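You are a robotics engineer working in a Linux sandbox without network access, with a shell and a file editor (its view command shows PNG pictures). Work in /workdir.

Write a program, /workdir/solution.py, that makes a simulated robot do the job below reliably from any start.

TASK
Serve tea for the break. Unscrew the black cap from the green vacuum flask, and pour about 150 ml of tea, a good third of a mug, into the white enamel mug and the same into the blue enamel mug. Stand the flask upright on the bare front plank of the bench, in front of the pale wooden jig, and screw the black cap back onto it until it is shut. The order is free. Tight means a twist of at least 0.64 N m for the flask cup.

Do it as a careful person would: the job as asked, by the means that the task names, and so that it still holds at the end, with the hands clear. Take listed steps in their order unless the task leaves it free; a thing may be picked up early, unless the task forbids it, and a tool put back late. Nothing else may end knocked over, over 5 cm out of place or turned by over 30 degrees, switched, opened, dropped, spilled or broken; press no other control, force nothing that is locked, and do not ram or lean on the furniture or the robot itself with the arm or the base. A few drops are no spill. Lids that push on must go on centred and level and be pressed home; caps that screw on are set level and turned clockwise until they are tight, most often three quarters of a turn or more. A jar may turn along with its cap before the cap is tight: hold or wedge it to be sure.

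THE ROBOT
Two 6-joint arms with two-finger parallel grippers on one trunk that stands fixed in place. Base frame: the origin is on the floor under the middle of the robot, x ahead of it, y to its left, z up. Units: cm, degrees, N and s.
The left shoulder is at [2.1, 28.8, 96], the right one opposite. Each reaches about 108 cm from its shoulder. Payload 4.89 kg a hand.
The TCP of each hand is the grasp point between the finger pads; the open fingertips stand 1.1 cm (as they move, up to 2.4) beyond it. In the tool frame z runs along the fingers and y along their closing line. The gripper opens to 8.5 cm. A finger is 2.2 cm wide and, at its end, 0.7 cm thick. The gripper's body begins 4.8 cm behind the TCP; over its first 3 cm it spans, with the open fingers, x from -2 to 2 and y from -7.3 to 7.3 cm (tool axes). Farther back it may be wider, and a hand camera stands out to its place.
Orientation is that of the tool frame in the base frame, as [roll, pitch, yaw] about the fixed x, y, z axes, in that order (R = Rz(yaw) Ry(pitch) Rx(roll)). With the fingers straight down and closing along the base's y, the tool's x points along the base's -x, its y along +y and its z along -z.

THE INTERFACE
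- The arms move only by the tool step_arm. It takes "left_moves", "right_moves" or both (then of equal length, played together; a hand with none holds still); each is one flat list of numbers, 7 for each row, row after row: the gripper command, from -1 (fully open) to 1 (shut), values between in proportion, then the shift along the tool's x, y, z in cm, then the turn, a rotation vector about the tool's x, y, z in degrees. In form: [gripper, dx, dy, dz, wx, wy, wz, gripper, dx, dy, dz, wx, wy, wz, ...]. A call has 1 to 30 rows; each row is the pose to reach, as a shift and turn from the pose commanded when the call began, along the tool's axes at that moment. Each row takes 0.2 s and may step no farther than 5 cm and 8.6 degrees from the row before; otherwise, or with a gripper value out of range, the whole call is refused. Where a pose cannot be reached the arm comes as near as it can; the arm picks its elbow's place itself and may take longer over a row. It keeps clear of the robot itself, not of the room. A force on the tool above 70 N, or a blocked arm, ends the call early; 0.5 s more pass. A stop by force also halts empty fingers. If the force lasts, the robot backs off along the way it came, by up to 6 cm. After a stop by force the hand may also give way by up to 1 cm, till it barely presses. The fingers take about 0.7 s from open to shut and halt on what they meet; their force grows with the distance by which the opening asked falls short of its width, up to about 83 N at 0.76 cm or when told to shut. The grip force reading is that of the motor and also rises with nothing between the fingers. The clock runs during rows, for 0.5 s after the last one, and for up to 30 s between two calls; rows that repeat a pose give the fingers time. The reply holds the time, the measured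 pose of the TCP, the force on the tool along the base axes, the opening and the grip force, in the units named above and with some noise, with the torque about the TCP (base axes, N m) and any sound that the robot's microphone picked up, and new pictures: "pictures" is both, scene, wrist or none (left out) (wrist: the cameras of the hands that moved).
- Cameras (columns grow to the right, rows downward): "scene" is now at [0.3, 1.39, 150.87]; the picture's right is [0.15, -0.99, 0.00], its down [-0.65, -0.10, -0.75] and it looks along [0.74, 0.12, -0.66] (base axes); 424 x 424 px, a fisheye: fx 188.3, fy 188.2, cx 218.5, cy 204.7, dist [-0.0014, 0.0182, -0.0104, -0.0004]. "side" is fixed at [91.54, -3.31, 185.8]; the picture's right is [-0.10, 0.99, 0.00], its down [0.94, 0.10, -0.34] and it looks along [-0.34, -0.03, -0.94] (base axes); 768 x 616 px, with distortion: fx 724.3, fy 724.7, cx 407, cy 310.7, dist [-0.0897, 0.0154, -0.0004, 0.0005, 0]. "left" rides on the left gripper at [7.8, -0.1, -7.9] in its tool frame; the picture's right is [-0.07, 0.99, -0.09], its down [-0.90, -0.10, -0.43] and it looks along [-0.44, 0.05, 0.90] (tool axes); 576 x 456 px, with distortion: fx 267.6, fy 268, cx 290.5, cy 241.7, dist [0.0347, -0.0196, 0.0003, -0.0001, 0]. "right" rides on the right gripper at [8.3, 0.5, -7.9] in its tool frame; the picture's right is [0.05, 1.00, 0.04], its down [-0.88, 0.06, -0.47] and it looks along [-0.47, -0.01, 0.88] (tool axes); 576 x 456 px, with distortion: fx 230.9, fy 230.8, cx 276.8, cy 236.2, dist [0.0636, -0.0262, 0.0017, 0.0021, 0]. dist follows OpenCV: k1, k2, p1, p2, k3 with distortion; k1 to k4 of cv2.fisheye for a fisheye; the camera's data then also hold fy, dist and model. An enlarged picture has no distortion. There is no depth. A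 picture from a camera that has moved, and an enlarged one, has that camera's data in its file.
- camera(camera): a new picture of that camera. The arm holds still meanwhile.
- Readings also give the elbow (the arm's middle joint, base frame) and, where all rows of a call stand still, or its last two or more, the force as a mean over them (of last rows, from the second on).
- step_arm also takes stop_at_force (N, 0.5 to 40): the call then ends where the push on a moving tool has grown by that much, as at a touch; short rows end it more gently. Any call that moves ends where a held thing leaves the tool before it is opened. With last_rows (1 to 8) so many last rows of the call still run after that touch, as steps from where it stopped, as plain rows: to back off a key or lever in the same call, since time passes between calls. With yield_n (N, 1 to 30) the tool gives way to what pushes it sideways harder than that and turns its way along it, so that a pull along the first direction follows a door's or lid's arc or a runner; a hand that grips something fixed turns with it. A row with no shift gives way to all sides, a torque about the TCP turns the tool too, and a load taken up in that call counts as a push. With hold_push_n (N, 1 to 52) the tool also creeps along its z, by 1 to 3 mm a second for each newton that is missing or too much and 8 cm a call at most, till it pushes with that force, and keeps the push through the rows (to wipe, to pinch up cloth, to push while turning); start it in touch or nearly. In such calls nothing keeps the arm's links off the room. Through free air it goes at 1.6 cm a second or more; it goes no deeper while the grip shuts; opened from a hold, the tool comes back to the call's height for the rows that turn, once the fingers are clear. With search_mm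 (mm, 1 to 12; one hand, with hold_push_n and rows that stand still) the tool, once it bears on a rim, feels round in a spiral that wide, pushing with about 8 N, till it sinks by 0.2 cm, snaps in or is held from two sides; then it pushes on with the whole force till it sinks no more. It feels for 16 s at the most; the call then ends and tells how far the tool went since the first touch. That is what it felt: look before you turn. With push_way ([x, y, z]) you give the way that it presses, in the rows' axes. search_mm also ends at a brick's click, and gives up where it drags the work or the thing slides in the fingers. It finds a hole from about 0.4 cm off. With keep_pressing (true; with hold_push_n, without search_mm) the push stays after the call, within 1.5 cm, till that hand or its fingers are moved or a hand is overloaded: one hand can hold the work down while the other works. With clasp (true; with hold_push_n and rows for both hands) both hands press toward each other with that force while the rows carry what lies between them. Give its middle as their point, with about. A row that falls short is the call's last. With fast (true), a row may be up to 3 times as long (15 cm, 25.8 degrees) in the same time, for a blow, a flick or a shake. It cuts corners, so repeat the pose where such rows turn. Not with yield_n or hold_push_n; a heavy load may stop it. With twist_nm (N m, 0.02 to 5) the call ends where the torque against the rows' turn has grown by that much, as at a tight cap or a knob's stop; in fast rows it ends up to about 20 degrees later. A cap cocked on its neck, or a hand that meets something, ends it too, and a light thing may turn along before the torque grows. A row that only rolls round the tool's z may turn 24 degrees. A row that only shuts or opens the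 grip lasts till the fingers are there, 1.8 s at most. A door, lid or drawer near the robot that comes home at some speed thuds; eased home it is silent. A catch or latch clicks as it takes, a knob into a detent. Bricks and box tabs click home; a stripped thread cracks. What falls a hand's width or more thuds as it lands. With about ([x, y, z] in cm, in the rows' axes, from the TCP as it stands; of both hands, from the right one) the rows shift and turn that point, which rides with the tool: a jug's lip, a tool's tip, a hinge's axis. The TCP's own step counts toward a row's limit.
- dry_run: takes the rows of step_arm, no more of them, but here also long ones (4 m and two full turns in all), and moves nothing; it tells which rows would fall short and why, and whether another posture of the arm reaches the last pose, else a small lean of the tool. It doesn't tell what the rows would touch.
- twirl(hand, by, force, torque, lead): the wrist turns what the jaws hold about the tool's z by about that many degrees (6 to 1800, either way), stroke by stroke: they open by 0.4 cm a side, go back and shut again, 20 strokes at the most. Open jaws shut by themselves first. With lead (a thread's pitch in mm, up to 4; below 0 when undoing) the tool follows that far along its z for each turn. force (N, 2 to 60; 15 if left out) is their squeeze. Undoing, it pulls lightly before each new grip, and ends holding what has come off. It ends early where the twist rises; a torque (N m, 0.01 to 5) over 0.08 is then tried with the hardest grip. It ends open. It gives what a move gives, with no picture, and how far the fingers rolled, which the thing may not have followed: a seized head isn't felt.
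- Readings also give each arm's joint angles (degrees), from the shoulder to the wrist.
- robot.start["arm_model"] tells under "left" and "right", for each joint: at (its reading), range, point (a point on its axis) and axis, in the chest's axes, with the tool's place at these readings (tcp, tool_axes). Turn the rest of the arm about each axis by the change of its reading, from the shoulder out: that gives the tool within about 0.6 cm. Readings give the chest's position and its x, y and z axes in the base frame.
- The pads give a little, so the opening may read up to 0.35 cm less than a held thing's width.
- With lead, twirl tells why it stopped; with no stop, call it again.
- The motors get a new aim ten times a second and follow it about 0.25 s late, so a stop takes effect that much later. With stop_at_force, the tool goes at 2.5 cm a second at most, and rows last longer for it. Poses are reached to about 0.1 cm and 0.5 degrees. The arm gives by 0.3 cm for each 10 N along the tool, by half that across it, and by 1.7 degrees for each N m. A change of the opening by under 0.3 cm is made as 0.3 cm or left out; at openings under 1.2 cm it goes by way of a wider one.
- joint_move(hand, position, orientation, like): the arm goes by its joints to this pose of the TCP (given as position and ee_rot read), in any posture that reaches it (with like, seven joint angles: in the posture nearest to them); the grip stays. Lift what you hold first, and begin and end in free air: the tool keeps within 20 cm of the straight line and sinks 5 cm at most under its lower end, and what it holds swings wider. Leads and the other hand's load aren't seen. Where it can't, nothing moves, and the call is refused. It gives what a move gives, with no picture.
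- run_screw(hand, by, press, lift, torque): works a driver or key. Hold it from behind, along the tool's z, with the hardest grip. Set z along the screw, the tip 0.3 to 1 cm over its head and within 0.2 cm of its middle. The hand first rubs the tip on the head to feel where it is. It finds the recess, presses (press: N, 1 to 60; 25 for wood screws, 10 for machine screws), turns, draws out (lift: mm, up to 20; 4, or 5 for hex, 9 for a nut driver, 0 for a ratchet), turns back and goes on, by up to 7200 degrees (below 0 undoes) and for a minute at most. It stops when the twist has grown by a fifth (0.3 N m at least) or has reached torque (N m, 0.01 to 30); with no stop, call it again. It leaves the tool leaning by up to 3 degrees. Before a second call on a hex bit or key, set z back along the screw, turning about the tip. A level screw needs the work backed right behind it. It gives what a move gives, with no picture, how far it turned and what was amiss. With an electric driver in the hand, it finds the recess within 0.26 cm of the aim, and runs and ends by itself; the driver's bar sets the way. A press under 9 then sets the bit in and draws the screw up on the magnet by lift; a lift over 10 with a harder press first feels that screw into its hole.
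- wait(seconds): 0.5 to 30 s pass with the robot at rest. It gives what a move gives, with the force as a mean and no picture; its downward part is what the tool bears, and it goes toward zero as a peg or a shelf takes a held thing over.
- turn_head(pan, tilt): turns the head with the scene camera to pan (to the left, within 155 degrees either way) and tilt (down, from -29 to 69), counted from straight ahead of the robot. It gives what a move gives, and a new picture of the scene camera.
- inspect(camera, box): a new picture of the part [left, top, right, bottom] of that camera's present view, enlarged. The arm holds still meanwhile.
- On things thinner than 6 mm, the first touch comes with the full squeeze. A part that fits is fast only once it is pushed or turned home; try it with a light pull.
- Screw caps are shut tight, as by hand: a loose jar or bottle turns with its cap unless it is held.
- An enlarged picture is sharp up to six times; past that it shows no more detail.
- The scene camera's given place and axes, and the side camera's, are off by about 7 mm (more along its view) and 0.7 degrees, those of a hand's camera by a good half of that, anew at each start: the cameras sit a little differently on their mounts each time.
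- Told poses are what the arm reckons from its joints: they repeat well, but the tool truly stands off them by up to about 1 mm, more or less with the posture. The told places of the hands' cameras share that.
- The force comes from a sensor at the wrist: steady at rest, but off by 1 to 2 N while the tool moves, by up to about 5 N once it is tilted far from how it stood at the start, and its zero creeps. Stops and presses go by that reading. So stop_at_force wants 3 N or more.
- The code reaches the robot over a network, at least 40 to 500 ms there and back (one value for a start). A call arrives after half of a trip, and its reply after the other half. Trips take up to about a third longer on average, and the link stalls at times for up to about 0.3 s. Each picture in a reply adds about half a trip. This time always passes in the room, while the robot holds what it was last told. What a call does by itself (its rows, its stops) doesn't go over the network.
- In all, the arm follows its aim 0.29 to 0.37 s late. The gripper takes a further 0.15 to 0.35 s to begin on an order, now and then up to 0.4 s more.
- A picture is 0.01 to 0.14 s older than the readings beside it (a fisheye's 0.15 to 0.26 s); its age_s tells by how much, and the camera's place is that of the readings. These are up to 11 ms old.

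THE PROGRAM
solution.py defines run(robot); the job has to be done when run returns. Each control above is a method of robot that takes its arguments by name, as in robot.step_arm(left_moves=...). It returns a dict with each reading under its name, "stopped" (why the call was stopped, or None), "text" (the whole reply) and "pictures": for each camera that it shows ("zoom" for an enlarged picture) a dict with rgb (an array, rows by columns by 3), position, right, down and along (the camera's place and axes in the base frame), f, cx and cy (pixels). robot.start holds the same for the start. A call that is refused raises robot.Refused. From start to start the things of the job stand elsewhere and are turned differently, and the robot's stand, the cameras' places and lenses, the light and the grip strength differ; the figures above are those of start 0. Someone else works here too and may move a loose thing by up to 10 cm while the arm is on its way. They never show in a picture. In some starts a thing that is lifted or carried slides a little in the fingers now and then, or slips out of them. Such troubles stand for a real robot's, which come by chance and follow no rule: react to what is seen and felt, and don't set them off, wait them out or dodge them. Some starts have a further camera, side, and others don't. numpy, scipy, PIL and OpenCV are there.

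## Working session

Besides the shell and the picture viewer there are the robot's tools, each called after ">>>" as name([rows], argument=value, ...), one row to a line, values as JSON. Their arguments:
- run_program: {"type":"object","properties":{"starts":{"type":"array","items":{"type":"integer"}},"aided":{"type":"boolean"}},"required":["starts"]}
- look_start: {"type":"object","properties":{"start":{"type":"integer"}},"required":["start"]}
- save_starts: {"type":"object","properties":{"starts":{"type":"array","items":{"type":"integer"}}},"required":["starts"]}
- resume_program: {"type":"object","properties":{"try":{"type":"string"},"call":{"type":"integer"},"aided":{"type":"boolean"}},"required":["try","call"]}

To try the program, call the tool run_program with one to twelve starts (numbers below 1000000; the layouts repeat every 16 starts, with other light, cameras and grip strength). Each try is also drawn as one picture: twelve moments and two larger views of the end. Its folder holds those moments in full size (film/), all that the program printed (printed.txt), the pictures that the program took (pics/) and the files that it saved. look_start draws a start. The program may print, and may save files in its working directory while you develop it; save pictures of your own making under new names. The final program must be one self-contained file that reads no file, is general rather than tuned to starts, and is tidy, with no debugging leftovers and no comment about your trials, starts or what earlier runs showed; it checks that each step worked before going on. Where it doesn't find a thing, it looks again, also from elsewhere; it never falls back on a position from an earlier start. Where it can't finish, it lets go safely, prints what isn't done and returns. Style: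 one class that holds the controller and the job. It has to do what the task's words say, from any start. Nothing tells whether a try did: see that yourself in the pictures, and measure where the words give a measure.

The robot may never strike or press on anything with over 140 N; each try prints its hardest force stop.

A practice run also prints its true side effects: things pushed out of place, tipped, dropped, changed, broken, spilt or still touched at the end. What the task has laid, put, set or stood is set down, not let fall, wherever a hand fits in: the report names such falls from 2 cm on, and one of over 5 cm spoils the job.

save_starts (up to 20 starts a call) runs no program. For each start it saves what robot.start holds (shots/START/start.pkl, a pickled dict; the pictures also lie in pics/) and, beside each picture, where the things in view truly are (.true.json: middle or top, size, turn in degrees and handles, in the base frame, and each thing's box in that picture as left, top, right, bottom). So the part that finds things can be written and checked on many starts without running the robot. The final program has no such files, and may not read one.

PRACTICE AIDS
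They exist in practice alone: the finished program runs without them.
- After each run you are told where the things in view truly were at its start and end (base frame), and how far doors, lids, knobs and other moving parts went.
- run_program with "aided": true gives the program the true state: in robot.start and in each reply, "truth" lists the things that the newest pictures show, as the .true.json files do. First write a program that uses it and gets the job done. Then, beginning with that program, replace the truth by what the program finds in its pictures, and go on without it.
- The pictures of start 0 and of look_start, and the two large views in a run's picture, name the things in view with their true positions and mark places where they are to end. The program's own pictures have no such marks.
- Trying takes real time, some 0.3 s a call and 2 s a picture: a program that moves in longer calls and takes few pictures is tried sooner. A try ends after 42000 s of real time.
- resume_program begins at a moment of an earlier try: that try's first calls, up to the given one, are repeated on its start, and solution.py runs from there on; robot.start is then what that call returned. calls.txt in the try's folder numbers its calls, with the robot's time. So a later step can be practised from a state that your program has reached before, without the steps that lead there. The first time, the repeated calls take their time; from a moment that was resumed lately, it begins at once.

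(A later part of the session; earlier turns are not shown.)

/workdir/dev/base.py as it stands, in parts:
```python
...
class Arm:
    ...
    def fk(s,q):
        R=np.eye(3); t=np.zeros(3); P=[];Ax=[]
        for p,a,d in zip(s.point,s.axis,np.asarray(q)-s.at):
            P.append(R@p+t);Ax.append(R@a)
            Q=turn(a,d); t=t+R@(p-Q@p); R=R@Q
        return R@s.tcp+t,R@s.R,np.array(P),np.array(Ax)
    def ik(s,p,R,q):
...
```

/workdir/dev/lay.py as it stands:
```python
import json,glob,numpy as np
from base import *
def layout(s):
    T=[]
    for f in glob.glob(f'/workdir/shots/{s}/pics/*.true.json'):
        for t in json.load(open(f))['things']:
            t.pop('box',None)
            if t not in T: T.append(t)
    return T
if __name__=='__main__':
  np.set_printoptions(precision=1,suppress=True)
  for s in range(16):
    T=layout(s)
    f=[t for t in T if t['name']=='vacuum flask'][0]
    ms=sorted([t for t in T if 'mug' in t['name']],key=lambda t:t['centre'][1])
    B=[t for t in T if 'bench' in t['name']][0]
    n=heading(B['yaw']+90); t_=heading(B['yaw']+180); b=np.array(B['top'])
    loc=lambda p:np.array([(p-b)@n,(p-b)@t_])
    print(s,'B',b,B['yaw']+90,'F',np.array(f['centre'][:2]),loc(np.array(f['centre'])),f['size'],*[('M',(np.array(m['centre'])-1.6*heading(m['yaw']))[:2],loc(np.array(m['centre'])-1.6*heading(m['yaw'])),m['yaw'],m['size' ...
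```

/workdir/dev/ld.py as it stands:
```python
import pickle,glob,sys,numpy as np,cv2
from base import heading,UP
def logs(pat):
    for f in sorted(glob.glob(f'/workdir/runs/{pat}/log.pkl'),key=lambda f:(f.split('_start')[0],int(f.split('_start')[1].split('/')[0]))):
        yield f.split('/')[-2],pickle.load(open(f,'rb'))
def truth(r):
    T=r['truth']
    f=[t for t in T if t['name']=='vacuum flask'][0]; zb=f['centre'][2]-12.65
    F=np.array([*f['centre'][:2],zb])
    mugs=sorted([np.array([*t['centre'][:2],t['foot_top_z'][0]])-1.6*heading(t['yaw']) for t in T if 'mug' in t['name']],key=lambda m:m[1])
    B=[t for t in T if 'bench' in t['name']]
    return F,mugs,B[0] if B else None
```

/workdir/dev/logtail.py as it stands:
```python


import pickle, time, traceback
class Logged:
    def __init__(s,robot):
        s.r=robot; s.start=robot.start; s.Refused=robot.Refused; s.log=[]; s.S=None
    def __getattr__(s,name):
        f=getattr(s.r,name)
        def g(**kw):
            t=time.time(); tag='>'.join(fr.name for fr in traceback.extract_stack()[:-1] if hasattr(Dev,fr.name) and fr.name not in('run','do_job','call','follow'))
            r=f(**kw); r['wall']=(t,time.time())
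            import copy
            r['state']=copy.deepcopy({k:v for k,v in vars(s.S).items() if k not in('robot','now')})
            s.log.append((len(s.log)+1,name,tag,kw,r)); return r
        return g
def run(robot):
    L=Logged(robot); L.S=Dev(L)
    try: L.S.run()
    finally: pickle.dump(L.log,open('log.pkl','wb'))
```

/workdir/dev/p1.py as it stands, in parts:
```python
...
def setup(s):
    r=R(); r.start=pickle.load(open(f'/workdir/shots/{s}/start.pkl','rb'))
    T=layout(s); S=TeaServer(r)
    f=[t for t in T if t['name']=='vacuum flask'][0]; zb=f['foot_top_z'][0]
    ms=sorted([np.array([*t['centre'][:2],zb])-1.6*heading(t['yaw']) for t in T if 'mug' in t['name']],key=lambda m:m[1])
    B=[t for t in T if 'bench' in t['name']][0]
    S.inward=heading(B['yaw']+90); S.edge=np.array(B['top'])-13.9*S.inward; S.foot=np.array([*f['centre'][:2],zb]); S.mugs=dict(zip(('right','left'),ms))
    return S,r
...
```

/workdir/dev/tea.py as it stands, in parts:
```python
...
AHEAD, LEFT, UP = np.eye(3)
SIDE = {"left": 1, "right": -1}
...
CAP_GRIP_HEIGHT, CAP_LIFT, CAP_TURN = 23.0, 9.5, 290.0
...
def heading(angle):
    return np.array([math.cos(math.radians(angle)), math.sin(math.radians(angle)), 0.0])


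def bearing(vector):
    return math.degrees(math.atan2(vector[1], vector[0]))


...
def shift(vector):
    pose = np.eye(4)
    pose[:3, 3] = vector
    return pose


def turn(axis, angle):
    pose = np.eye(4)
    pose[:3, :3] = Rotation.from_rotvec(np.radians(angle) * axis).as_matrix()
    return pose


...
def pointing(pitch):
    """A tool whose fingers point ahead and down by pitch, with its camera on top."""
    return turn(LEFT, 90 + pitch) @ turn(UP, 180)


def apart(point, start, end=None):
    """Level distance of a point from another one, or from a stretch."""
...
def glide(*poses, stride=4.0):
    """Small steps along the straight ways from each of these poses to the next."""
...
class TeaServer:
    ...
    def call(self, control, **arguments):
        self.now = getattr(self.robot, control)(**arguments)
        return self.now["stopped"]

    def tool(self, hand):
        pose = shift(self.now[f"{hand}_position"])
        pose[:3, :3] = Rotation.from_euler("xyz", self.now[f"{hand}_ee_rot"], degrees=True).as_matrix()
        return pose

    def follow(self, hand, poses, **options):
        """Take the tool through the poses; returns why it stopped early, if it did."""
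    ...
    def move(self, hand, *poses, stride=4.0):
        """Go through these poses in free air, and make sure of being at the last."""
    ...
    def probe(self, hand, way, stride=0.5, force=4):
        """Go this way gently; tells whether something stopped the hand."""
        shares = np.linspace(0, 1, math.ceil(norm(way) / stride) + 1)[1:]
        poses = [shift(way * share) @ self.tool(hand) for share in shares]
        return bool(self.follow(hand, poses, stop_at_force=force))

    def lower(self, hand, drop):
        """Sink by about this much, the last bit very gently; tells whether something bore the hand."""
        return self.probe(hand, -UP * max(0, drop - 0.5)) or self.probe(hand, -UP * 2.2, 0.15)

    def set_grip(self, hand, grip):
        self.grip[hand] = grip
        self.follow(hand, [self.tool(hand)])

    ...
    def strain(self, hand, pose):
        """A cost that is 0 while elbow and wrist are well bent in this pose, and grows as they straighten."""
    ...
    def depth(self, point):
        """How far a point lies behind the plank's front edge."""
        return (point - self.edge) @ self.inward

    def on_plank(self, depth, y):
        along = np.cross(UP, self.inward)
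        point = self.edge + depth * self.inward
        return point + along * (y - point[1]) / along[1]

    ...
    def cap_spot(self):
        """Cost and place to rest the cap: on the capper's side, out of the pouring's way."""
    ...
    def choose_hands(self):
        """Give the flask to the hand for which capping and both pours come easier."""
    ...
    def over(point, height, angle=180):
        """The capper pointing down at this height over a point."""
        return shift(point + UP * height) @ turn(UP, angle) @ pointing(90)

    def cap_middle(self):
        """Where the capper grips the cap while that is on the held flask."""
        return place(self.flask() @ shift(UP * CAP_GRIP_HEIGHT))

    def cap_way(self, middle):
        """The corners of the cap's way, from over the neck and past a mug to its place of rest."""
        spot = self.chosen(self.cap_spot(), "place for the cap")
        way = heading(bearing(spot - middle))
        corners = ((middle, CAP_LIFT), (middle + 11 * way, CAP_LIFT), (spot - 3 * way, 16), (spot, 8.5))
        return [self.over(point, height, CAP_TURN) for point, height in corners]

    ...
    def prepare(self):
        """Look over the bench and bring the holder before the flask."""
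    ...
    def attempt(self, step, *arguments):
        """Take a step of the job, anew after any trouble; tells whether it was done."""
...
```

View /workdir/dev/m1.png

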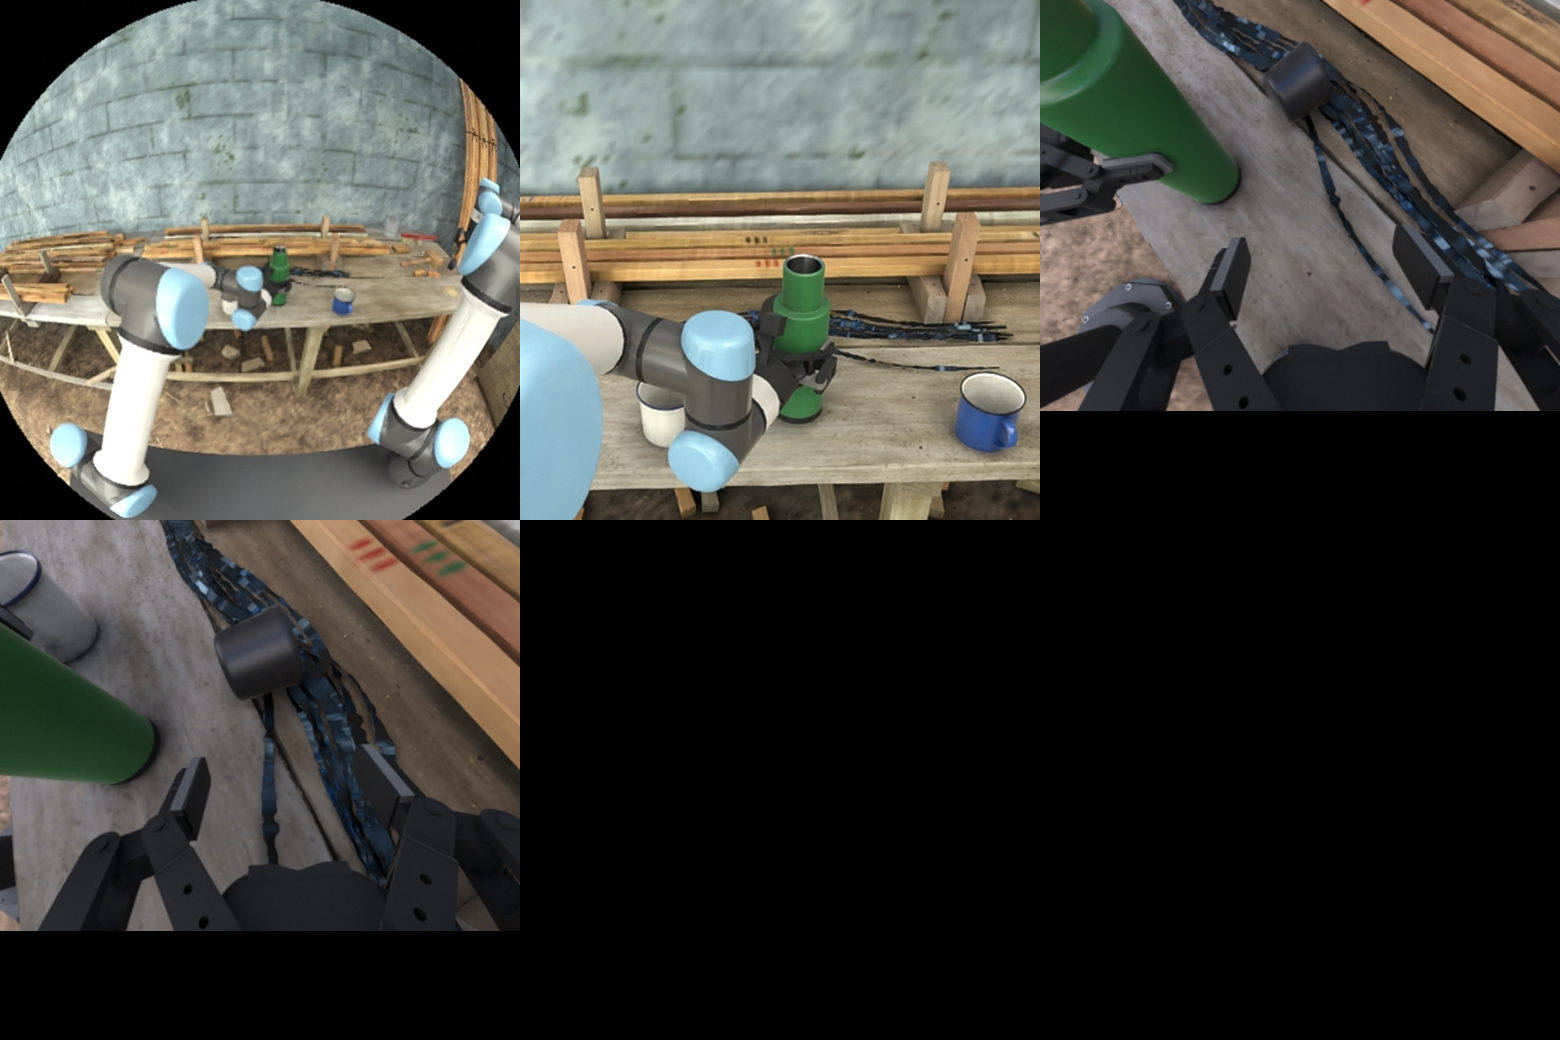

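```bash
cd /workdir/dev; python3 - <<'E'
from inhand import *
for run in ('010_start32','010_start34','016_start44','016_start46','020_start60'):
  for n,L in logs(run):
    r=[r for k,name,tag,kw,r in L if any(t['name']=='flask cup' for t in r.get('truth',[]))][-1]
    st=r['state']; c=[t for t in r['truth'] if t['name']=='flask cup'][0]
    print(n,c,'depth',(c['centre']-st['edge'])@st['inward'],'foot',st['foot'],'mugs',st['mugs'],st['capper'])
print([t['name'] for t in L[3][4]['truth']])
print([t for t in L[5][4]['truth'] if 'raffia' in t['name'] or 'jig' in t['name']])
E
cat base.py
```

```text
010_start32 {'name': 'flask cup', 'centre': [96.2, -6.4, 80.6], 'size': [7.4, 7.2, 6.6], 'yaw': -88.0, 'tilt': 96, 'foot_top_z': [75.1, 86.0]} depth 28.208578828060276 foot [79.85 -7.95 76.69] mugs {'right': array([ 75.08, -34.7 ,  76.69]), 'left': array([75.9 , 10.23, 76.69])} right
010_start34 {'name': 'flask cup', 'centre': [79.8, -42.2, 80.2], 'size': [7.4, 7.2, 6.6], 'yaw': 162.0, 'tilt': 0, 'foot_top_z': [76.9, 83.5]} depth 10.159879386490665 foot [83.16 -2.2  77.  ] mugs {'right': array([ 89.46, -17.56,  77.  ]), 'left': array([94.99, 22.98, 77.  ])} right
016_start44 {'name': 'flask cup', 'centre': [76.9, -28.2, 79.9], 'size': [7.4, 7.2, 6.6], 'yaw': -81.0, 'tilt': 0, 'foot_top_z': [76.5, 83.2]} depth 8.305315088939555 foot [79.41 -0.01 76.48] mugs {'right': array([ 76.67, -16.22,  76.48]), 'left': array([81.71, 37.89, 76.48])} right
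016_start46 {'name': 'flask cup', 'centre': [101.9, 3.5, 80.2], 'size': [7.4, 7.2, 6.6], 'yaw': 115.0, 'tilt': 89, 'foot_top_z': [75.4, 85.0]} depth 34.47040884128985 foot [85.18 -1.65 76.23] mugs {'right': array([ 86.  , -41.9 ,  76.23]), 'left': array([87.24, 10.98, 76.23])} left
020_start60 {'name': 'flask cup', 'centre': [87.0, -51.5, 79.9], 'size': [7.4, 7.2, 6.6], 'yaw': 141.0, 'tilt': 180, 'foot_top_z': [76.5, 83.2]} depth 17.051635671590553 foot [80.45 -0.02 76.51] mugs {'right': array([ 76.63, -16.13,  76.51]), 'left': array([81.56, 38.  , 76.51])} right
['vacuum flask', 'enamel mug', 'enamel mug', 'bare bench front', 'flask cup']
[]
import math, pickle
import numpy as np, cv2
from scipy.spatial.transform import Rotation as Rot

def unit(v):
    v=np.asarray(v,float); return v/np.linalg.norm(v)
def turn(axis,deg):
    return cv2.Rodrigues(np.asarray(axis,float)*math.radians(deg))[0]
def rotvec(R):
    return np.degrees(Rot.from_matrix(R).as_rotvec())
UP=np.array([0,0,1.])
def heading(deg):
    return np.array([math.cos(math.radians(deg)),math.sin(math.radians(deg)),0])
def level_tool(yaw,pitch=0):
    """fingers along heading yaw, pitched down, camera on top"""
    z=heading(yaw); x=UP; y=np.cross(z,x)
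    R=np.column_stack([x,y,z])
    return R@turn([0,1,0],-pitch)
class Arm:
    def __init__(s,model,chest,axes):
        A=np.array(axes,float).T; c=np.array(chest,float)
        s.idx=[i for i,a in enumerate(model['axis']) if np.linalg.norm(a)>0.5]
        s.at=np.array(model['at'])[s.idx]; s.range=np.array(model['range'])[s.idx]
        s.point=np.array(model['point'])[s.idx]@A.T+c
        s.axis=np.array([unit(A@model['axis'][i]) for i in s.idx])
        s.tcp=A@model['tcp']+c; s.R=A@np.array(model['tool_axes']).T
    def fk(s,q):
        R=np.eye(3); t=np.zeros(3); P=[];Ax=[]
        for p,a,d in zip(s.point,s.axis,np.asarray(q)-s.at):
            P.append(R@p+t);Ax.append(R@a)
            Q=turn(a,d); t=t+R@(p-Q@p); R=R@Q
        return R@s.tcp+t,R@s.R,np.array(P),np.array(Ax)
    def ik(s,p,R,q):
        q=np.array(q,float)
        for _ in range(60):
            pp,RR,P,Ax=s.fk(q)
            e=np.r_[p-pp,20*Rot.from_matrix(R@RR.T).as_rotvec()]
            if np.linalg.norm(e)<0.02: return q
            J=np.vstack([np.cross(Ax,pp-P).T,20*Ax.T])
            dq=np.linalg.solve(J.T@J+0.5*np.eye(6),J.T@e)
            q+=np.degrees(dq*min(1,0.4/np.abs(dq).max()))
        return None
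def project(pic,P):
    P=np.atleast_2d(P)-pic['position']
    X=np.stack([P@pic['right'],P@pic['down'],P@pic['along']],-1)
    x,y=X[:,0]/X[:,2],X[:,1]/X[:,2]
    k=pic.get('dist'); r2=x*x+y*y
    if pic.get('model')=='fisheye':
        r=np.sqrt(r2)+1e-12; t=np.arctan(r); s=t*(1+k[0]*t**2+k[1]*t**4+k[2]*t**6+k[3]*t**8)/r; x,y=x*s,y*s
    elif k is not None:
        s=1+k[0]*r2+k[1]*r2**2+k[4]*r2**3
        x,y=x*s+2*k[2]*x*y+k[3]*(r2+2*x*x),y*s+k[2]*(r2+2*y*y)+2*k[3]*x*y
    return np.stack([pic['f']*x+pic['cx'],pic.get('fy',pic['f'])*y+pic['cy']],-1)
def boxat(pic,P,half):
    u,v=project(pic,P)[0]; return [int(u-half),int(v-half),int(u+half),int(v+half)]
```

```bash
cd /workdir/dev; cat > p2.py <<'E'
from p1 import *
for s in range(16):
    S,r=setup(s); S.choose_hands(); cc,cs=S.cap_spot(); C=S.capper
    A=base.Arm(r.start['arm_model'][C],r.start['chest position'],r.start['chest axes'])
    a=bearing(cs-S.bases[C])+SIDE[C]*40; out=[]; q=A.at
    for ang,p in ((180,90),(180-SIDE[C]*70,90),(a,90),(a,100),(a,60),(a,32)):
        P=shift(cs+UP*3.6)@turn(UP,ang)@pointing(p); q2=A.ik(P[:3,3],P[:3,:3],q); q=q if q2 is None else q2
        if ang==a: out.append(f"{p}:{S.strain(C,P):.0f} {None if q2 is None else q[2:].round().astype(int)}")
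    print(s,C,cs[:2],'%.0f'%S.depth(cs),'a%.0f'%a,*out, 'w1',A.fk(q)[2][3]-cs)
E
python3 p2.py
```

```text
[[ 0.  0.  0.]
 [ 0.  0.  0.]
 [ 0.  0. -0.]] [180. -85.   0.]
0 right [ 78.3 -58. ] 10 a-52 90:0 [  78  123   90 -150] 100:0 [  70  110   85 -152] 60:0 [  96  165  107 -149] 32:0 [  99  205  123 -156] w1 [-21.5   5.3   8.7]
1 right [ 77.6 -26. ] 10 a-27 90:0 [  80  125   90 -151] 100:0 [  72  111   85 -152] 60:0 [  97  166  107 -149] 32:0 [ 100  206  123 -156] w1 [-21.7  -4.3   8.7]
2 right [ 80.4 -42. ] 10 a-40 90:0 [  77  123   90 -150] 100:0 [  69  109   85 -152] 60:0 [  95  164  107 -149] 32:0 [  99  204  123 -156] w1 [-22.1   0.5   8.7]
3 right [ 78.5 -44. ] 10 a-42 90:0 [  82  125   90 -151] 100:0 [  73  111   85 -153] 60:0 [  99  166  107 -149] 32:0 [ 102  206  123 -156] w1 [-22.1   1.1   8.7]
4 left [86.2 46. ] 8 a43 90:0 [  62  115   90 -150] 100:0 [  52  100   85 -151] 60:0 [  83  157  107 -148] 32:0 [  88  196  123 -156] w1 [-22.   -1.6   8.7]
5 right [ 83.3 -52. ] 10 a-47 90:0 [  69  119   90 -150] 100:0 [  60  105   85 -152] 60:0 [  88  161  107 -149] 32:0 [  92  200  123 -156] w1 [-21.8   3.4   8.7]
6 left [85.6 44. ] 10 a41 90:0 [  65  117   90 -150] 100:0 [  55  102   85 -152] 60:0 [  85  159  107 -148] 32:0 [  89  198  123 -156] w1 [-22.1  -1.1   8.7]
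7 right [ 85.4 -44. ] 10 a-41 90:0 [  65  116   90 -150] 100:0 [  55  102   85 -152] 60:0 [  85  158  107 -148] 32:0 [  89  198  123 -156] w1 [-22.1   1.1   8.7]
8 left [86.7 40. ] 8 a39 90:0 [  62  116   90 -150] 100:0 [  51  101   85 -151] 60:0 [  82  158  107 -148] 32:0 [  86  197  123 -156] w1 [-22.1   0.    8.7]
9 left [85.4 40. ] 10 a39 90:0 [  65  116   90 -150] 100:0 [  55  102   85 -152] 60:0 [  85  158  107 -148] 32:0 [  89  198  123 -156] w1 [-22.1   0.    8.7]
10 left [81.1 46. ] 10 a43 90:0 [  76  122   90 -150] 100:0 [  67  108   85 -152] 60:0 [  94  164  107 -149] 32:0 [  97  204  123 -156] w1 [-22.   -1.7   8.7]
11 left [86. 32.] 9 a33 90:0 [  62  115   90 -150] 100:0 [  52  101   85 -151] 60:0 [  83  157  107 -148] 32:0 [  87  197  123 -156] w1 [-22.    2.2   8.7]
12 right [ 78.8 -40. ] 10 a-38 90:0 [  81  125   90 -151] 100:0 [  73  111   85 -153] 60:0 [  98  166  107 -149] 32:0 [ 101  206  123 -156] w1 [-22.1  -0.1   8.7]
13 right [ 86.2 -44. ] 10 a-41 90:0 [  63  115   90 -150] 100:0 [  53  101   85 -151] 60:0 [  83  157  107 -148] 32:0 [  88  197  123 -156] w1 [-22.1   1.1   8.7]
14 left [75.5 36. ] 10 a35 90:0 [  88  128   90 -151] 100:0 [  80  115   85 -153] 60:0 [ 104  170  107 -149] 32:0 [ 107  210  123 -156] w1 [-22.1   1.4   8.7]
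15 right [ 78.6 -48. ] 10 a-45 90:0 [  81  125   90 -151] 100:0 [  73  111   85 -153] 60:0 [  98  166  107 -149] 32:0 [ 101  206  123 -156] w1 [-22.    2.3   8.7]
```

```bash
cd /workdir/dev; python3 -c "
import pickle
s=pickle.load(open('/workdir/shots/0/start.pkl','rb'))
print(s['arm_model']['left']['range'],s['arm_model']['right']['range'])"; grep -l dry_run ../runs/*/calls.txt | head; grep -h -A3 dry_run ../runs/00[1-6]*/calls.txt | head -8 | cut -c1-300
```

```text
[[-170.0, 170.0], [-95.0, 112.0], [0.0, 0.0], [2.0, 164.0], [-66.0, 273.0], [-170.0, 170.0], [-175.0, 175.0]] [[-170.0, 170.0], [-95.0, 112.0], [0.0, 0.0], [2.0, 164.0], [-66.0, 273.0], [-170.0, 170.0], [-175.0, 175.0]]
```

```bash
cd /workdir/dev; cat > d3.py <<'E'


class Dev(TeaServer):
    def shot(s):
        r=s.robot.camera(camera=s.capper)
        c=[t for t in r['truth'] if t['name']=='flask cup']
        if c: s.c=np.array(c[0]['centre']); s.ct=c[0]['tilt']
    def aim(s,p,a,pitch): return shift(p)@turn(UP,a)@pointing(pitch)
    def station(s,y):
        s.move(s.capper,s.over(s.on_plank(2,y),33)); s.shot()
    def close(s):
        p=s.c-9*heading(bearing(s.c-s.bases[s.capper]))
        while s.strain(s.capper,s.over(p,26))>3: p=p-2*heading(bearing(s.c-s.bases[s.capper]))
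        s.move(s.capper,s.over(p,26,180+bearing(s.c-s.bases[s.capper]))); s.shot()
    def run(s):
        rng=np.random.default_rng(int(s.robot.start['left_position'][0]*100))
        s.prepare(); s.attempt(s.uncap); C=s.capper
        spot=s.cap_spot()[1]; a=bearing(spot-s.bases[C])+SIDE[C]*40
        s.set_grip(C,-1); s.move(C,shift(UP*20)@s.tool(C))
        if rng.random()<0.2:
            r=s.robot.dry_run(**{C+'_moves':[-1,0,0,5,0,0,0,-1,90,90,0,0,0,0]}); print({k:v for k,v in r.items() if k not in('wall','state','truth')})
        for k in range(3):
            s.station(spot[1]+rng.uniform(-20,20)); s.close(); print(s.ct,(s.c-spot).round(1),end=' ')
            if k==2 or apart(s.c,spot)>9: break
            s.move(C,s.over(spot,25,a),s.aim(s.c,a,32)@shift(-UP*11)); s.shot()
            if s.probe(C,s.tool(C)[:3,2]*11,force=8): print('blocked',end=' ')
            s.set_grip(C,1); print('o',s.now[C+'_opening'],end=' ')
            s.move(C,shift(UP*3)@s.tool(C),s.aim(spot+UP*6.5,a,100),stride=2)
            s.lower(C,1); s.set_grip(C,-1); s.move(C,shift(UP*10)@s.tool(C),s.over(spot,25,a),stride=2)
        if k==2 and s.ct in (0,180):
            s.move(C,s.over(s.c,10,CAP_TURN)); s.shot(); s.probe(C,-UP*10,force=8); s.set_grip(C,1)
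            way=glide(s.tool(C),*s.cap_way(s.cap_middle())[::-1])
            s.follow(C,way[:int(len(way)*rng.uniform(0.35,0.85))])
            s.move(C,s.tool(C)@turn(heading(rng.uniform(0,360)),rng.uniform(0,25)))
            s.set_grip(C,-1); s.call('wait',seconds=3); s.move(C,shift(UP*10)@s.tool(C))
        for y in (spot[1],spot[1]-SIDE[C]*30): s.station(y)
        print('drop',s.ct,s.c,'d%.0f'%s.depth(s.c),'dy%.0f'%(s.c-spot)[1])
        if s.c[2]>70: s.close()
E
cat tea.py d3.py logtail.py > ../solution.py
```

```text
(no output)
```

>>> run_program(starts=[65,66,67,68,69,70,71,72,73,74,75,78], aided=true)

```text
start 65: the program crashed; ended at 166 s after 70 calls; force stops 5, the hardest at 94 N; side effects: flask is still touched; picture: runs/021_start65/film.png
truly, at the start (base frame, cm): vacuum flask middle [75.4, 17.3, 88.7], turned 18.0 degrees; enamel mug middle [79.8, 37.3, 80.0], turned -176.0 degrees; enamel mug middle [76.1, -3.7, 80.0], turned -84.0 degrees; bare bench front top [80.9, 5.6, 76.0], turned -89.0 degrees; flask cup middle [75.4, 17.3, 99.2], turned 18.0 degrees
truly, at the end (base frame, cm): vacuum flask middle [78.7, -16.6, 88.7], turned -5.0 degrees; enamel mug middle [79.8, 37.3, 80.0], turned -176.0 degrees; enamel mug middle [76.1, -3.7, 80.0], turned -84.0 degrees; bare bench front top [80.9, 5.6, 76.0], turned -89.0 degrees; flask cup middle [81.8, -30.5, 79.3], turned -164.0 degrees; raffia tie middle [92.1, -2.1, 76.3]; raffia tie middle [97.2, -1.5, 76.2]; raffia tie middle [97.2, -0.7, 76.5]; raffia tie middle [98.0, -1.2, 76.6]; raffia tie middle [95.9, 1.9, 76.2]; raffia tie middle [99.5, -0.6, 76.5]; raffia tie middle [98.1, 0.9, 76.2]; raffia tie middle [100.8, -0.9, 76.2]; raffia tie middle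 [99.8, 2.8, 76.2]; raffia tie middle [98.9, 4.8, 76.2]; red-marked batten middle [108.1, 1.2, 83.1], turned -89.0 degrees
Trouble: the right hand was stopped: stopped in row 16 (right hand): the force on the tool passed its limit at 94 N (the readings are from after the stop); the commanded pose is now the measured one.
Trouble: the right hand was stopped: stopped in row 19 (right hand): the force on the tool passed its limit at 88 N (the readings are from after the stop); the commanded pose is now the measured one.
Trouble: the right hand was stopped: stopped in row 20 (right hand): the force on the tool passed its limit at 82 N (the readings are from after the stop); the commanded pose is now the measured one.
Trouble: the right hand was stopped: stopped in row 21 (right hand): the force on the tool passed its limit at 84 N (the readings are from after the stop); the commanded pose is now the measured one.
180 [ 2.2 -4.5  3.4] Traceback (most recent call last):
  File "<frozen runpy>", line 203, in _run_module_as_main
  File "<frozen runpy>", line 88, in _run_code
  File "solution.py", line 1036, in run
    try: L.S.run()
         ~~~~~~~^^
  File "solution.py", line 1005, in run
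    s.move(C,s.over(spot,25,a),s.aim(s.c,a,32)@shift(-UP*11)); s.shot()
    ~~~~~~^^^^^^^^^^^^^^^^^^^^^^^^^^^^^^^^^^^^^^^^^^^^^^^^^^^
  File "solution.py", line 416, in move
    raise RuntimeError(f"the {hand} hand was stopped: {stopped}")
RuntimeError: the right hand was stopped: stopped in row 2 (right hand): the force on the tool passed its limit at 91 N (the readings are from after the stop) (hand on the other arm); the commanded pose is now the measured one

start 66: the program crashed; ended at 237 s after 94 calls; force stops 0; side effects: flask is still touched; picture: runs/021_start66/film.png
truly, at the start (base frame, cm): vacuum flask middle [83.3, 12.0, 89.5], turned 142.0 degrees; enamel mug middle [93.8, 23.6, 80.9], turned 160.0 degrees; enamel mug middle [90.7, -18.6, 80.9], turned -21.0 degrees; bare bench front top [87.1, -2.6, 76.9], turned -94.0 degrees; flask cup middle [83.3, 12.0, 100.2], turned -139.0 degrees
truly, at the end (base frame, cm): vacuum flask middle [79.6, -8.0, 90.0], turned 129.0 degrees; enamel mug middle [93.8, 23.6, 80.9], turned 160.0 degrees; enamel mug middle [90.7, -18.6, 80.9], turned -21.0 degrees; bare bench front top [87.1, -2.6, 76.9], turned -94.0 degrees; raffia tie middle [97.0, -8.4, 77.1]; raffia tie middle [100.9, -7.0, 77.1]; flask cup middle [95.6, -25.4, 80.7], turned -118.0 degrees; raffia tie middle [101.5, -13.9, 77.4]; raffia tie middle [102.5, -10.8, 77.1]; raffia tie middle [102.7, -10.6, 77.4]; raffia tie middle [103.7, -8.7, 77.1]; raffia tie middle [104.5, -9.2, 77.5]; raffia tie middle [104.8, -4.9, 77.1]; raffia tie middle [105.6, -7.1, 77.1]; raffia tie middle [106.2, -10.8, 77.1]; red-marked batten middle [113.7, -9.3, 84.0], turned -94.0 degrees
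0 [-0.1  0.1  3.3] o 7.32 90 [ 0.1 -0.8  3.6] o 7.4 180 [ 1.  -0.9  3.3] Traceback (most recent call last):
  File "<frozen runpy>", line 203, in _run_module_as_main
  File "<frozen runpy>", line 88, in _run_code
  File "solution.py", line 1036, in run
    try: L.S.run()
         ~~~~~~~^^
  File "solution.py", line 1015, in run
    s.set_grip(C,-1); s.call('wait',seconds=3); s.move(C,shift(UP*10)@s.tool(C))
                                                ~~~~~~^^^^^^^^^^^^^^^^^^^^^^^^^^
  File "solution.py", line 419, in move
    raise RuntimeError(f"the {hand} hand cannot reach its aim")
RuntimeError: the right hand cannot reach its aim

start 67: the program crashed; ended at 139 s after 68 calls; force stops 0; side effects: flask/cap on the floor; flask is still touched; picture: runs/021_start67/film.png
truly, at the start (base frame, cm): vacuum flask middle [73.4, 1.6, 89.7], turned 79.0 degrees; enamel mug middle [89.1, 37.2, 81.1], turned 129.0 degrees; enamel mug middle [85.5, -19.1, 81.1], turned 46.0 degrees; bare bench front top [82.4, -1.0, 77.1], turned -90.0 degrees; flask cup middle [73.4, 1.6, 100.3], turned 125.0 degrees
truly, at the end (base frame, cm): vacuum flask middle [78.2, -6.1, 90.7], turned 77.0 degrees; enamel mug middle [89.1, 37.2, 81.1], turned 129.0 degrees; enamel mug middle [85.5, -19.1, 81.1], turned 46.0 degrees; bare bench front top [82.4, -1.0, 77.1], turned -90.0 degrees; raffia tie middle [95.4, -4.6, 77.3]; raffia tie middle [96.6, -8.2, 77.7]; raffia tie middle [96.8, -7.8, 77.5]; raffia tie middle [98.5, -8.4, 77.3]; raffia tie middle [99.0, -7.9, 77.7]; raffia tie middle [99.4, -6.1, 77.3]; raffia tie middle [100.2, -2.2, 77.3]; raffia tie middle [100.5, -10.4, 77.6]; raffia tie middle [101.1, -4.3, 77.3]; raffia tie middle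 [102.0, -8.0, 77.3]; red-marked batten middle [109.4, -6.0, 84.2], turned -90.0 degrees; green-marked batten middle [113.4, -9.0, 84.2], turned -90.0 degrees
Trouble: the right hand was stopped: stopped in row 20 (right hand): the held thing left the tool; the commanded pose is now the measured one.
Trouble: the cap is lost.
Trouble: the cap is lost.
Trouble: the cap is lost.
Traceback (most recent call last):
  File "solution.py", line 1036, in run
    try: L.S.run()
         ~~~~~~~^^
  File "solution.py", line 999, in run
    s.set_grip(C,-1); s.move(C,shift(UP*20)@s.tool(C))
                      ~~~~~~^^^^^^^^^^^^^^^^^^^^^^^^^^
  File "solution.py", line 419, in move
    raise RuntimeError(f"the {hand} hand cannot reach its aim")
RuntimeError: the right hand cannot reach its aim

start 68: the program crashed; ended at 231 s after 101 calls; force stops 0; side effects: flask is still touched; picture: runs/021_start68/film.png
truly, at the start (base frame, cm): vacuum flask middle [79.0, -15.3, 90.4], turned -125.0 degrees; enamel mug middle [80.9, 23.7, 81.8], turned -169.0 degrees; enamel mug middle [84.5, -45.4, 81.8], turned 114.0 degrees; bare bench front top [86.3, -9.8, 77.8], turned -96.0 degrees; flask cup middle [79.0, -15.3, 101.0], turned -125.0 degrees
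truly, at the end (base frame, cm): vacuum flask middle [79.1, 8.0, 91.3], turned -113.0 degrees; enamel mug middle [80.6, 23.6, 81.8], turned -170.0 degrees; enamel mug middle [84.5, -45.4, 81.8], turned 114.0 degrees; bare bench front top [86.3, -9.8, 77.8], turned -96.0 degrees; flask cup middle [94.4, 5.1, 81.1], turned 113.0 degrees; raffia tie middle [101.1, -15.4, 78.0]; raffia tie middle [103.9, -12.8, 78.0]; raffia tie middle [102.7, -16.6, 78.0]; raffia tie middle [104.6, -15.0, 78.0]; raffia tie middle [102.1, -18.4, 78.4]; raffia tie middle [101.5, -18.9, 78.0]; raffia tie middle [103.1, -17.7, 78.4]; raffia tie middle [101.1, -19.9, 78.2]; raffia tie middle [104.5, -18.4, 78.3]; raffia tie middle [105.1, -18.8, 78.0]; red-marked batten middle [112.6, -17.6, 84.9], turned -96.0 degrees
0 [-0.2  0.2  3.2] o 7.35 90 [0.9 0.8 3.6] o 7.41 180 [1.1 1.2 3.2] Traceback (most recent call last):
  File "<frozen runpy>", line 203, in _run_module_as_main
  File "<frozen runpy>", line 88, in _run_code
  File "solution.py", line 1036, in run
    try: L.S.run()
         ~~~~~~~^^
  File "solution.py", line 1015, in run
    s.set_grip(C,-1); s.call('wait',seconds=3); s.move(C,shift(UP*10)@s.tool(C))
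                                                ~~~~~~^^^^^^^^^^^^^^^^^^^^^^^^^^
  File "solution.py", line 419, in move
    raise RuntimeError(f"the {hand} hand cannot reach its aim")
RuntimeError: the left hand cannot reach its aim

start 69: the program crashed; ended at 130 s after 60 calls; force stops 0; side effects: flask is still touched; picture: runs/021_start69/film.png
truly, at the start (base frame, cm): vacuum flask middle [83.5, -16.1, 88.9], turned -143.0 degrees; enamel mug middle [76.0, 18.2, 80.2], turned 32.0 degrees; enamel mug middle [75.0, -28.7, 80.2], turned -150.0 degrees; bare bench front top [81.1, 6.1, 76.3], turned -84.0 degrees; flask cup middle [83.5, -16.1, 99.4], turned -143.0 degrees
truly, at the end (base frame, cm): vacuum flask middle [81.5, -12.1, 89.8], turned -143.0 degrees; enamel mug middle [76.0, 18.2, 80.2], turned 32.0 degrees; enamel mug middle [75.0, -28.7, 80.2], turned -150.0 degrees; bare bench front top [81.1, 6.1, 76.3], turned -84.0 degrees; raffia tie middle [95.1, -3.1, 76.7]; raffia tie middle [95.3, 0.0, 76.6]; raffia tie middle [97.8, 0.3, 76.5]; raffia tie middle [99.0, 0.4, 76.9]; raffia tie middle [96.6, 3.6, 76.5]; raffia tie middle [98.5, 2.7, 76.5]; raffia tie middle [100.2, 1.2, 76.8]; raffia tie middle [101.3, 1.1, 76.5]; raffia tie middle [100.1, 4.7, 76.5]; raffia tie middle [99.0, 6.7, 76.5]; red-marked batten middle [108.5, 3.8, 83.3], turned -84.0 degrees; green-marked batten middle [112.8, 1.2, 83.3], turned -84.0 degrees
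Traceback (most recent call last):
  File "solution.py", line 1036, in run
    try: L.S.run()
         ~~~~~~~^^
  File "solution.py", line 1003, in run
    s.station(spot[1]+rng.uniform(-20,20)); s.close(); print(s.ct,(s.c-spot).round(1),end=' ')
                                            ~~~~~~~^^
  File "solution.py", line 992, in close
    p=s.c-9*heading(bearing(s.c-s.bases[s.capper]))
      ^^^
AttributeError: 'Dev' object has no attribute 'c'

start 70: the program crashed; ended at 210 s after 94 calls; force stops 0; side effects: flask is still touched; picture: runs/021_start70/film.png
truly, at the start (base frame, cm): vacuum flask middle [88.2, -8.9, 89.4], turned -74.0 degrees; enamel mug middle [87.9, 21.4, 80.8], turned 49.0 degrees; enamel mug middle [90.2, -30.3, 80.8], turned 82.0 degrees; bare bench front top [88.7, -2.9, 76.8], turned -91.0 degrees; flask cup middle [88.2, -8.9, 100.1], turned 44.0 degrees
truly, at the end (base frame, cm): vacuum flask middle [78.8, 6.0, 89.8], turned -65.0 degrees; enamel mug middle [88.1, 21.1, 80.8], turned 45.0 degrees; enamel mug middle [90.2, -30.3, 80.8], turned 82.0 degrees; bare bench front top [88.7, -2.9, 76.8], turned -91.0 degrees; flask cup middle [84.9, 27.5, 80.1], turned -59.0 degrees; raffia tie middle [101.9, -6.0, 77.0]; raffia tie middle [104.4, -9.1, 77.3]; raffia tie middle [106.6, -4.4, 77.0]; raffia tie middle [105.6, -8.3, 77.0]; raffia tie middle [104.7, -10.6, 77.0]; raffia tie middle [105.9, -9.4, 77.6]; raffia tie middle [107.4, -6.5, 77.0]; raffia tie middle [106.8, -8.4, 77.4]; raffia tie middle [107.0, -9.9, 77.3]; raffia tie middle [108.2, -10.2, 77.0]; red-marked batten middle [115.6, -8.4, 83.9], turned -91.0 degrees
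0 [-0.   0.1  3.3] o 7.2 90 [-0.1  0.   3.7] o 7.4 180 [0.6 0.2 3.3] Traceback (most recent call last):
  File "<frozen runpy>", line 203, in _run_module_as_main
  File "<frozen runpy>", line 88, in _run_code
  File "solution.py", line 1036, in run
    try: L.S.run()
         ~~~~~~~^^
  File "solution.py", line 1015, in run
    s.set_grip(C,-1); s.call('wait',seconds=3); s.move(C,shift(UP*10)@s.tool(C))
                                                ~~~~~~^^^^^^^^^^^^^^^^^^^^^^^^^^
  File "solution.py", line 419, in move
    raise RuntimeError(f"the {hand} hand cannot reach its aim")
RuntimeError: the left hand cannot reach its aim

start 71: the program ran to its end; ended at 245 s after 105 calls; force stops 0; side effects: flask is still touched; picture: runs/021_start71/film.png
truly, at the start (base frame, cm): vacuum flask middle [91.5, 12.8, 90.1], turned -71.0 degrees; enamel mug middle [81.6, 44.6, 81.4], turned -73.0 degrees; enamel mug middle [93.1, -19.2, 81.4], turned 56.0 degrees; bare bench front top [85.0, 5.5, 77.4], turned -85.0 degrees
truly, at the end (base frame, cm): vacuum flask middle [79.6, -10.1, 90.9], turned -83.0 degrees; enamel mug middle [81.6, 44.6, 81.4], turned -73.0 degrees; enamel mug middle [93.1, -19.2, 81.4], turned 56.0 degrees; bare bench front top [85.0, 5.5, 77.4], turned -85.0 degrees; flask cup middle [89.7, -11.3, 80.7], turned -79.0 degrees; raffia tie middle [101.2, -0.8, 78.0]; raffia tie middle [101.0, 1.0, 78.1]; raffia tie middle [101.8, -0.3, 77.6]; raffia tie middle [101.3, 1.1, 78.0]; raffia tie middle [100.4, 3.2, 77.6]; raffia tie middle [102.4, 2.1, 77.6]; raffia tie middle [104.0, 0.7, 78.0]; raffia tie middle [105.3, 0.5, 77.6]; raffia tie middle [104.0, 4.1, 77.6]; raffia tie middle [102.9, 6.1, 77.6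]; red-marked batten middle [112.4, 3.1, 84.5], turned -84.0 degrees
0 [0.2 0.  3.2] o 7.24 90 [ 1.4 -0.8  3.6] o 7.4 180 [ 1.6 -1.6  3.2] drop 0 [ 89.7 -11.3  80.7] d17 dy33

start 72: the program crashed; ended at 243 s after 101 calls; force stops 0; side effects: flask is still touched; picture: runs/021_start72/film.png
truly, at the start (base frame, cm): vacuum flask middle [91.7, -16.3, 89.0], turned -91.0 degrees; enamel mug middle [92.4, 16.2, 80.4], turned 156.0 degrees; enamel mug middle [79.7, -48.2, 80.4], turned 171.0 degrees; bare bench front top [90.1, -8.5, 76.4], turned -93.0 degrees
truly, at the end (base frame, cm): vacuum flask middle [80.8, 10.1, 90.3], turned -75.0 degrees; enamel mug middle [92.5, 16.2, 80.4], turned 155.0 degrees; enamel mug middle [79.7, -48.2, 80.4], turned 171.0 degrees; bare bench front top [90.1, -8.5, 76.4], turned -93.0 degrees; flask cup middle [79.2, 20.3, 79.7], turned -137.0 degrees; raffia tie middle [104.7, -13.4, 76.6]; raffia tie middle [107.9, -10.5, 76.6]; raffia tie middle [104.3, -16.6, 76.8]; raffia tie middle [106.9, -14.4, 76.6]; raffia tie middle [108.7, -12.7, 76.6]; raffia tie middle [106.4, -16.0, 76.9]; raffia tie middle [105.9, -16.7, 76.6]; raffia tie middle [107.3, -16.9, 77.0]; raffia tie middle [109.3, -15.0, 77.0]; raffia tie middle [109.4, -16.4, 76.6]; red-marked batten middle [116.9, -14.8, 83.5], turned -93.0 degrees
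0 [-0.1 -0.1  3.4] o 7.25 90 [0.1 0.2 3.8] o 7.39 180 [0.9 0.6 3.4] Traceback (most recent call last):
  File "<frozen runpy>", line 203, in _run_module_as_main
  File "<frozen runpy>", line 88, in _run_code
  File "solution.py", line 1036, in run
    try: L.S.run()
         ~~~~~~~^^
  File "solution.py", line 1015, in run
    s.set_grip(C,-1); s.call('wait',seconds=3); s.move(C,shift(UP*10)@s.tool(C))
                                                ~~~~~~^^^^^^^^^^^^^^^^^^^^^^^^^^
  File "solution.py", line 419, in move
    raise RuntimeError(f"the {hand} hand cannot reach its aim")
RuntimeError: the left hand cannot reach its aim

start 73: the program ran to its end; ended at 256 s after 113 calls; force stops 0; side effects: flask is still touched; picture: runs/021_start73/film.png
truly, at the start (base frame, cm): vacuum flask middle [76.2, -13.2, 90.1], turned -101.0 degrees; enamel mug middle [78.8, 14.3, 81.5], turned -65.0 degrees; enamel mug middle [81.5, -49.4, 81.5], turned 5.0 degrees; bare bench front top [83.9, -11.3, 77.5], turned -96.0 degrees; flask cup middle [76.2, -13.2, 100.7], turned -101.0 degrees
truly, at the end (base frame, cm): vacuum flask middle [75.0, 0.0, 91.0], turned -94.0 degrees; enamel mug middle [78.8, 14.3, 81.5], turned -65.0 degrees; enamel mug middle [81.5, -49.4, 81.5], turned 5.0 degrees; bare bench front top [83.9, -11.3, 77.5], turned -96.0 degrees; flask cup middle [80.8, 30.8, 80.8], turned -53.0 degrees; raffia tie middle [95.2, -17.8, 77.9]; raffia tie middle [96.5, -18.7, 77.8]; raffia tie middle [98.3, -17.0, 77.7]; raffia tie middle [101.5, -14.4, 77.7]; raffia tie middle [100.2, -18.2, 77.7]; raffia tie middle [99.0, -20.4, 77.7]; raffia tie middle [102.2, -16.6, 77.7]; raffia tie middle [100.8, -20.1, 78.1];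 raffia tie middle [102.7, -20.3, 77.7]; raffia tie middle [102.4, -21.1, 78.0]; red-marked batten middle [110.2, -19.2, 84.6], turned -96.0 degrees
{'stopped': None, 'text': 'left hand would fall short: row 2 (row 2: the arm would meet the other arm; short by 79.0 cm and 0.0 degrees; no clear posture reaches the last pose from here)', 'left hand would fall short': 'row 2 (row 2: the arm would meet the other arm; short by 79.0 cm and 0.0 degrees; no clear posture reaches the last pose from here)', 'pictures': {}}
0 [-0.  -0.1  3.3] o 7.36 90 [ 0.5 -0.1  3.7] o 7.44 180 [ 0.8 -0.2  3.3] drop 180 [80.8 30.8 80.8] d8 dy-9

start 74: the program crashed; ended at 129 s after 68 calls; force stops 0; side effects: flask is still touched; picture: runs/021_start74/film.png
truly, at the start (base frame, cm): vacuum flask middle [81.4, 6.9, 88.9], turned 174.0 degrees; enamel mug middle [78.9, 24.5, 80.3], turned 70.0 degrees; enamel mug middle [79.0, -6.9, 80.3], turned -76.0 degrees
truly, at the end (base frame, cm): vacuum flask middle [82.3, 10.2, 89.9], turned 178.0 degrees; enamel mug middle [78.9, 24.5, 80.3], turned 70.0 degrees; enamel mug middle [79.0, -6.9, 80.3], turned -76.0 degrees; raffia tie middle [98.7, 2.8, 76.7]; raffia tie middle [101.2, 5.0, 76.5]; raffia tie middle [104.9, 8.2, 76.5]; raffia tie middle [103.7, 2.0, 76.9]; raffia tie middle [104.3, 4.3, 76.5]; raffia tie middle [103.6, 1.9, 76.5]; raffia tie middle [104.7, 3.1, 76.9]; raffia tie middle [104.8, 2.0, 76.8]; raffia tie middle [105.9, 6.2, 76.5]; raffia tie middle [107.0, 2.6, 76.5]; red-marked batten middle [114.3, 5.0, 83.4], turned -87.0 degrees; green-marked batten middle [118.5, 2.2, 83.4], turned -87.0 degrees; black-marked batten middle [122.3, 6.9, 83.4], turned -86.0 degrees
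Trouble: the left hand was stopped: stopped in row 22 (left hand): the held thing left the tool; the commanded pose is now the measured one.
Trouble: the cap is lost.
Trouble: the cap is lost.
Trouble: the cap is lost.
Traceback (most recent call last):
  File "solution.py", line 1036, in run
    try: L.S.run()
         ~~~~~~~^^
  File "solution.py", line 999, in run
    s.set_grip(C,-1); s.move(C,shift(UP*20)@s.tool(C))
                      ~~~~~~^^^^^^^^^^^^^^^^^^^^^^^^^^
  File "solution.py", line 419, in move
    raise RuntimeError(f"the {hand} hand cannot reach its aim")
RuntimeError: the left hand cannot reach its aim

start 75: the program ran to its end; ended at 241 s after 108 calls; force stops 0; side effects: flask is still touched; picture: runs/021_start75/film.png
truly, at the start (base frame, cm): vacuum flask middle [89.2, -18.4, 89.4], turned -162.0 degrees; enamel mug middle [87.6, 8.9, 80.8], turned 73.0 degrees; enamel mug middle [78.1, -41.8, 80.8], turned 131.0 degrees; bare bench front top [87.7, -4.5, 76.8], turned -96.0 degrees
truly, at the end (base frame, cm): vacuum flask middle [76.0, 0.1, 90.3], turned -154.0 degrees; enamel mug middle [87.6, 8.9, 80.8], turned 73.0 degrees; enamel mug middle [78.1, -41.8, 80.8], turned 131.0 degrees; bare bench front top [87.7, -4.5, 76.8], turned -96.0 degrees; flask cup middle [79.6, 8.9, 80.1], turned -22.0 degrees; raffia tie middle [99.5, -14.6, 77.3]; raffia tie middle [101.7, -10.2, 77.0]; raffia tie middle [103.0, -13.5, 77.0]; raffia tie middle [104.1, -11.2, 77.0]; raffia tie middle [105.4, -7.4, 77.0]; raffia tie middle [106.1, -9.6, 77.0]; raffia tie middle [105.3, -12.7, 77.5]; raffia tie middle [105.1, -13.2, 77.5]; raffia tie middle [106.6, -13.3, 77.0]; raffia tie middle [105.8, -15.2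, 77.2]; red-marked batten middle [114.1, -12.1, 83.9], turned -95.0 degrees
{'stopped': None, 'text': 'left hand would fall short: row 2 (row 2: the arm would meet the other arm; short by 80.8 cm and 0.0 degrees; no clear posture reaches the last pose from here)', 'left hand would fall short': 'row 2 (row 2: the arm would meet the other arm; short by 80.8 cm and 0.0 degrees; no clear posture reaches the last pose from here)', 'pictures': {}}
0 [-0.   0.1  3.4] o 7.32 90 [1.2 0.3 3.8] o 7.4 180 [1.1 1.2 3.4] drop 180 [79.6  8.9 80.1] d4 dy-23

start 78: the program ran to its end; ended at 263 s after 107 calls; force stops 0; side effects: flask is still touched; picture: runs/021_start78/film.png
truly, at the start (base frame, cm): vacuum flask middle [85.1, -1.7, 88.8], turned 0.0 degrees; enamel mug middle [87.0, 12.9, 80.1], turned 98.0 degrees; enamel mug middle [86.1, -40.9, 80.1], turned 6.0 degrees; bare bench front top [80.7, -1.7, 76.2], turned -88.0 degrees; flask cup middle [85.1, -1.7, 99.4], turned 90.0 degrees
truly, at the end (base frame, cm): vacuum flask middle [75.3, 0.1, 89.5], turned 1.0 degrees; enamel mug middle [87.0, 12.9, 80.1], turned 98.0 degrees; enamel mug middle [86.1, -40.9, 80.1], turned 6.0 degrees; bare bench front top [80.7, -1.7, 76.2], turned -88.0 degrees; raffia tie middle [95.8, -5.1, 76.4]; raffia tie middle [96.7, -7.0, 76.7]; raffia tie middle [97.1, -8.4, 76.4]; raffia tie middle [98.6, -2.2, 76.4]; raffia tie middle [97.9, -6.1, 76.4]; flask cup middle [82.9, 35.2, 79.8], turned 143.0 degrees; raffia tie middle [98.1, -7.8, 76.7]; raffia tie middle [98.7, -7.1, 76.7]; raffia tie middle [99.5, -4.3, 76.4]; raffia tie middle [100.3, -7.8, 76.6]; raffia tie middle [100.6, -7.9, 76.4]; red-marked batten middle [107.9, -5.7, 83.2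], turned -88.0 degrees
0 [0.  0.  3.3] o 7.15 90 [-0.2 -0.1  3.6] o 7.41 180 [0.9 0.7 3.3] drop 90 [82.9 35.2 79.8] d18 dy-1
```

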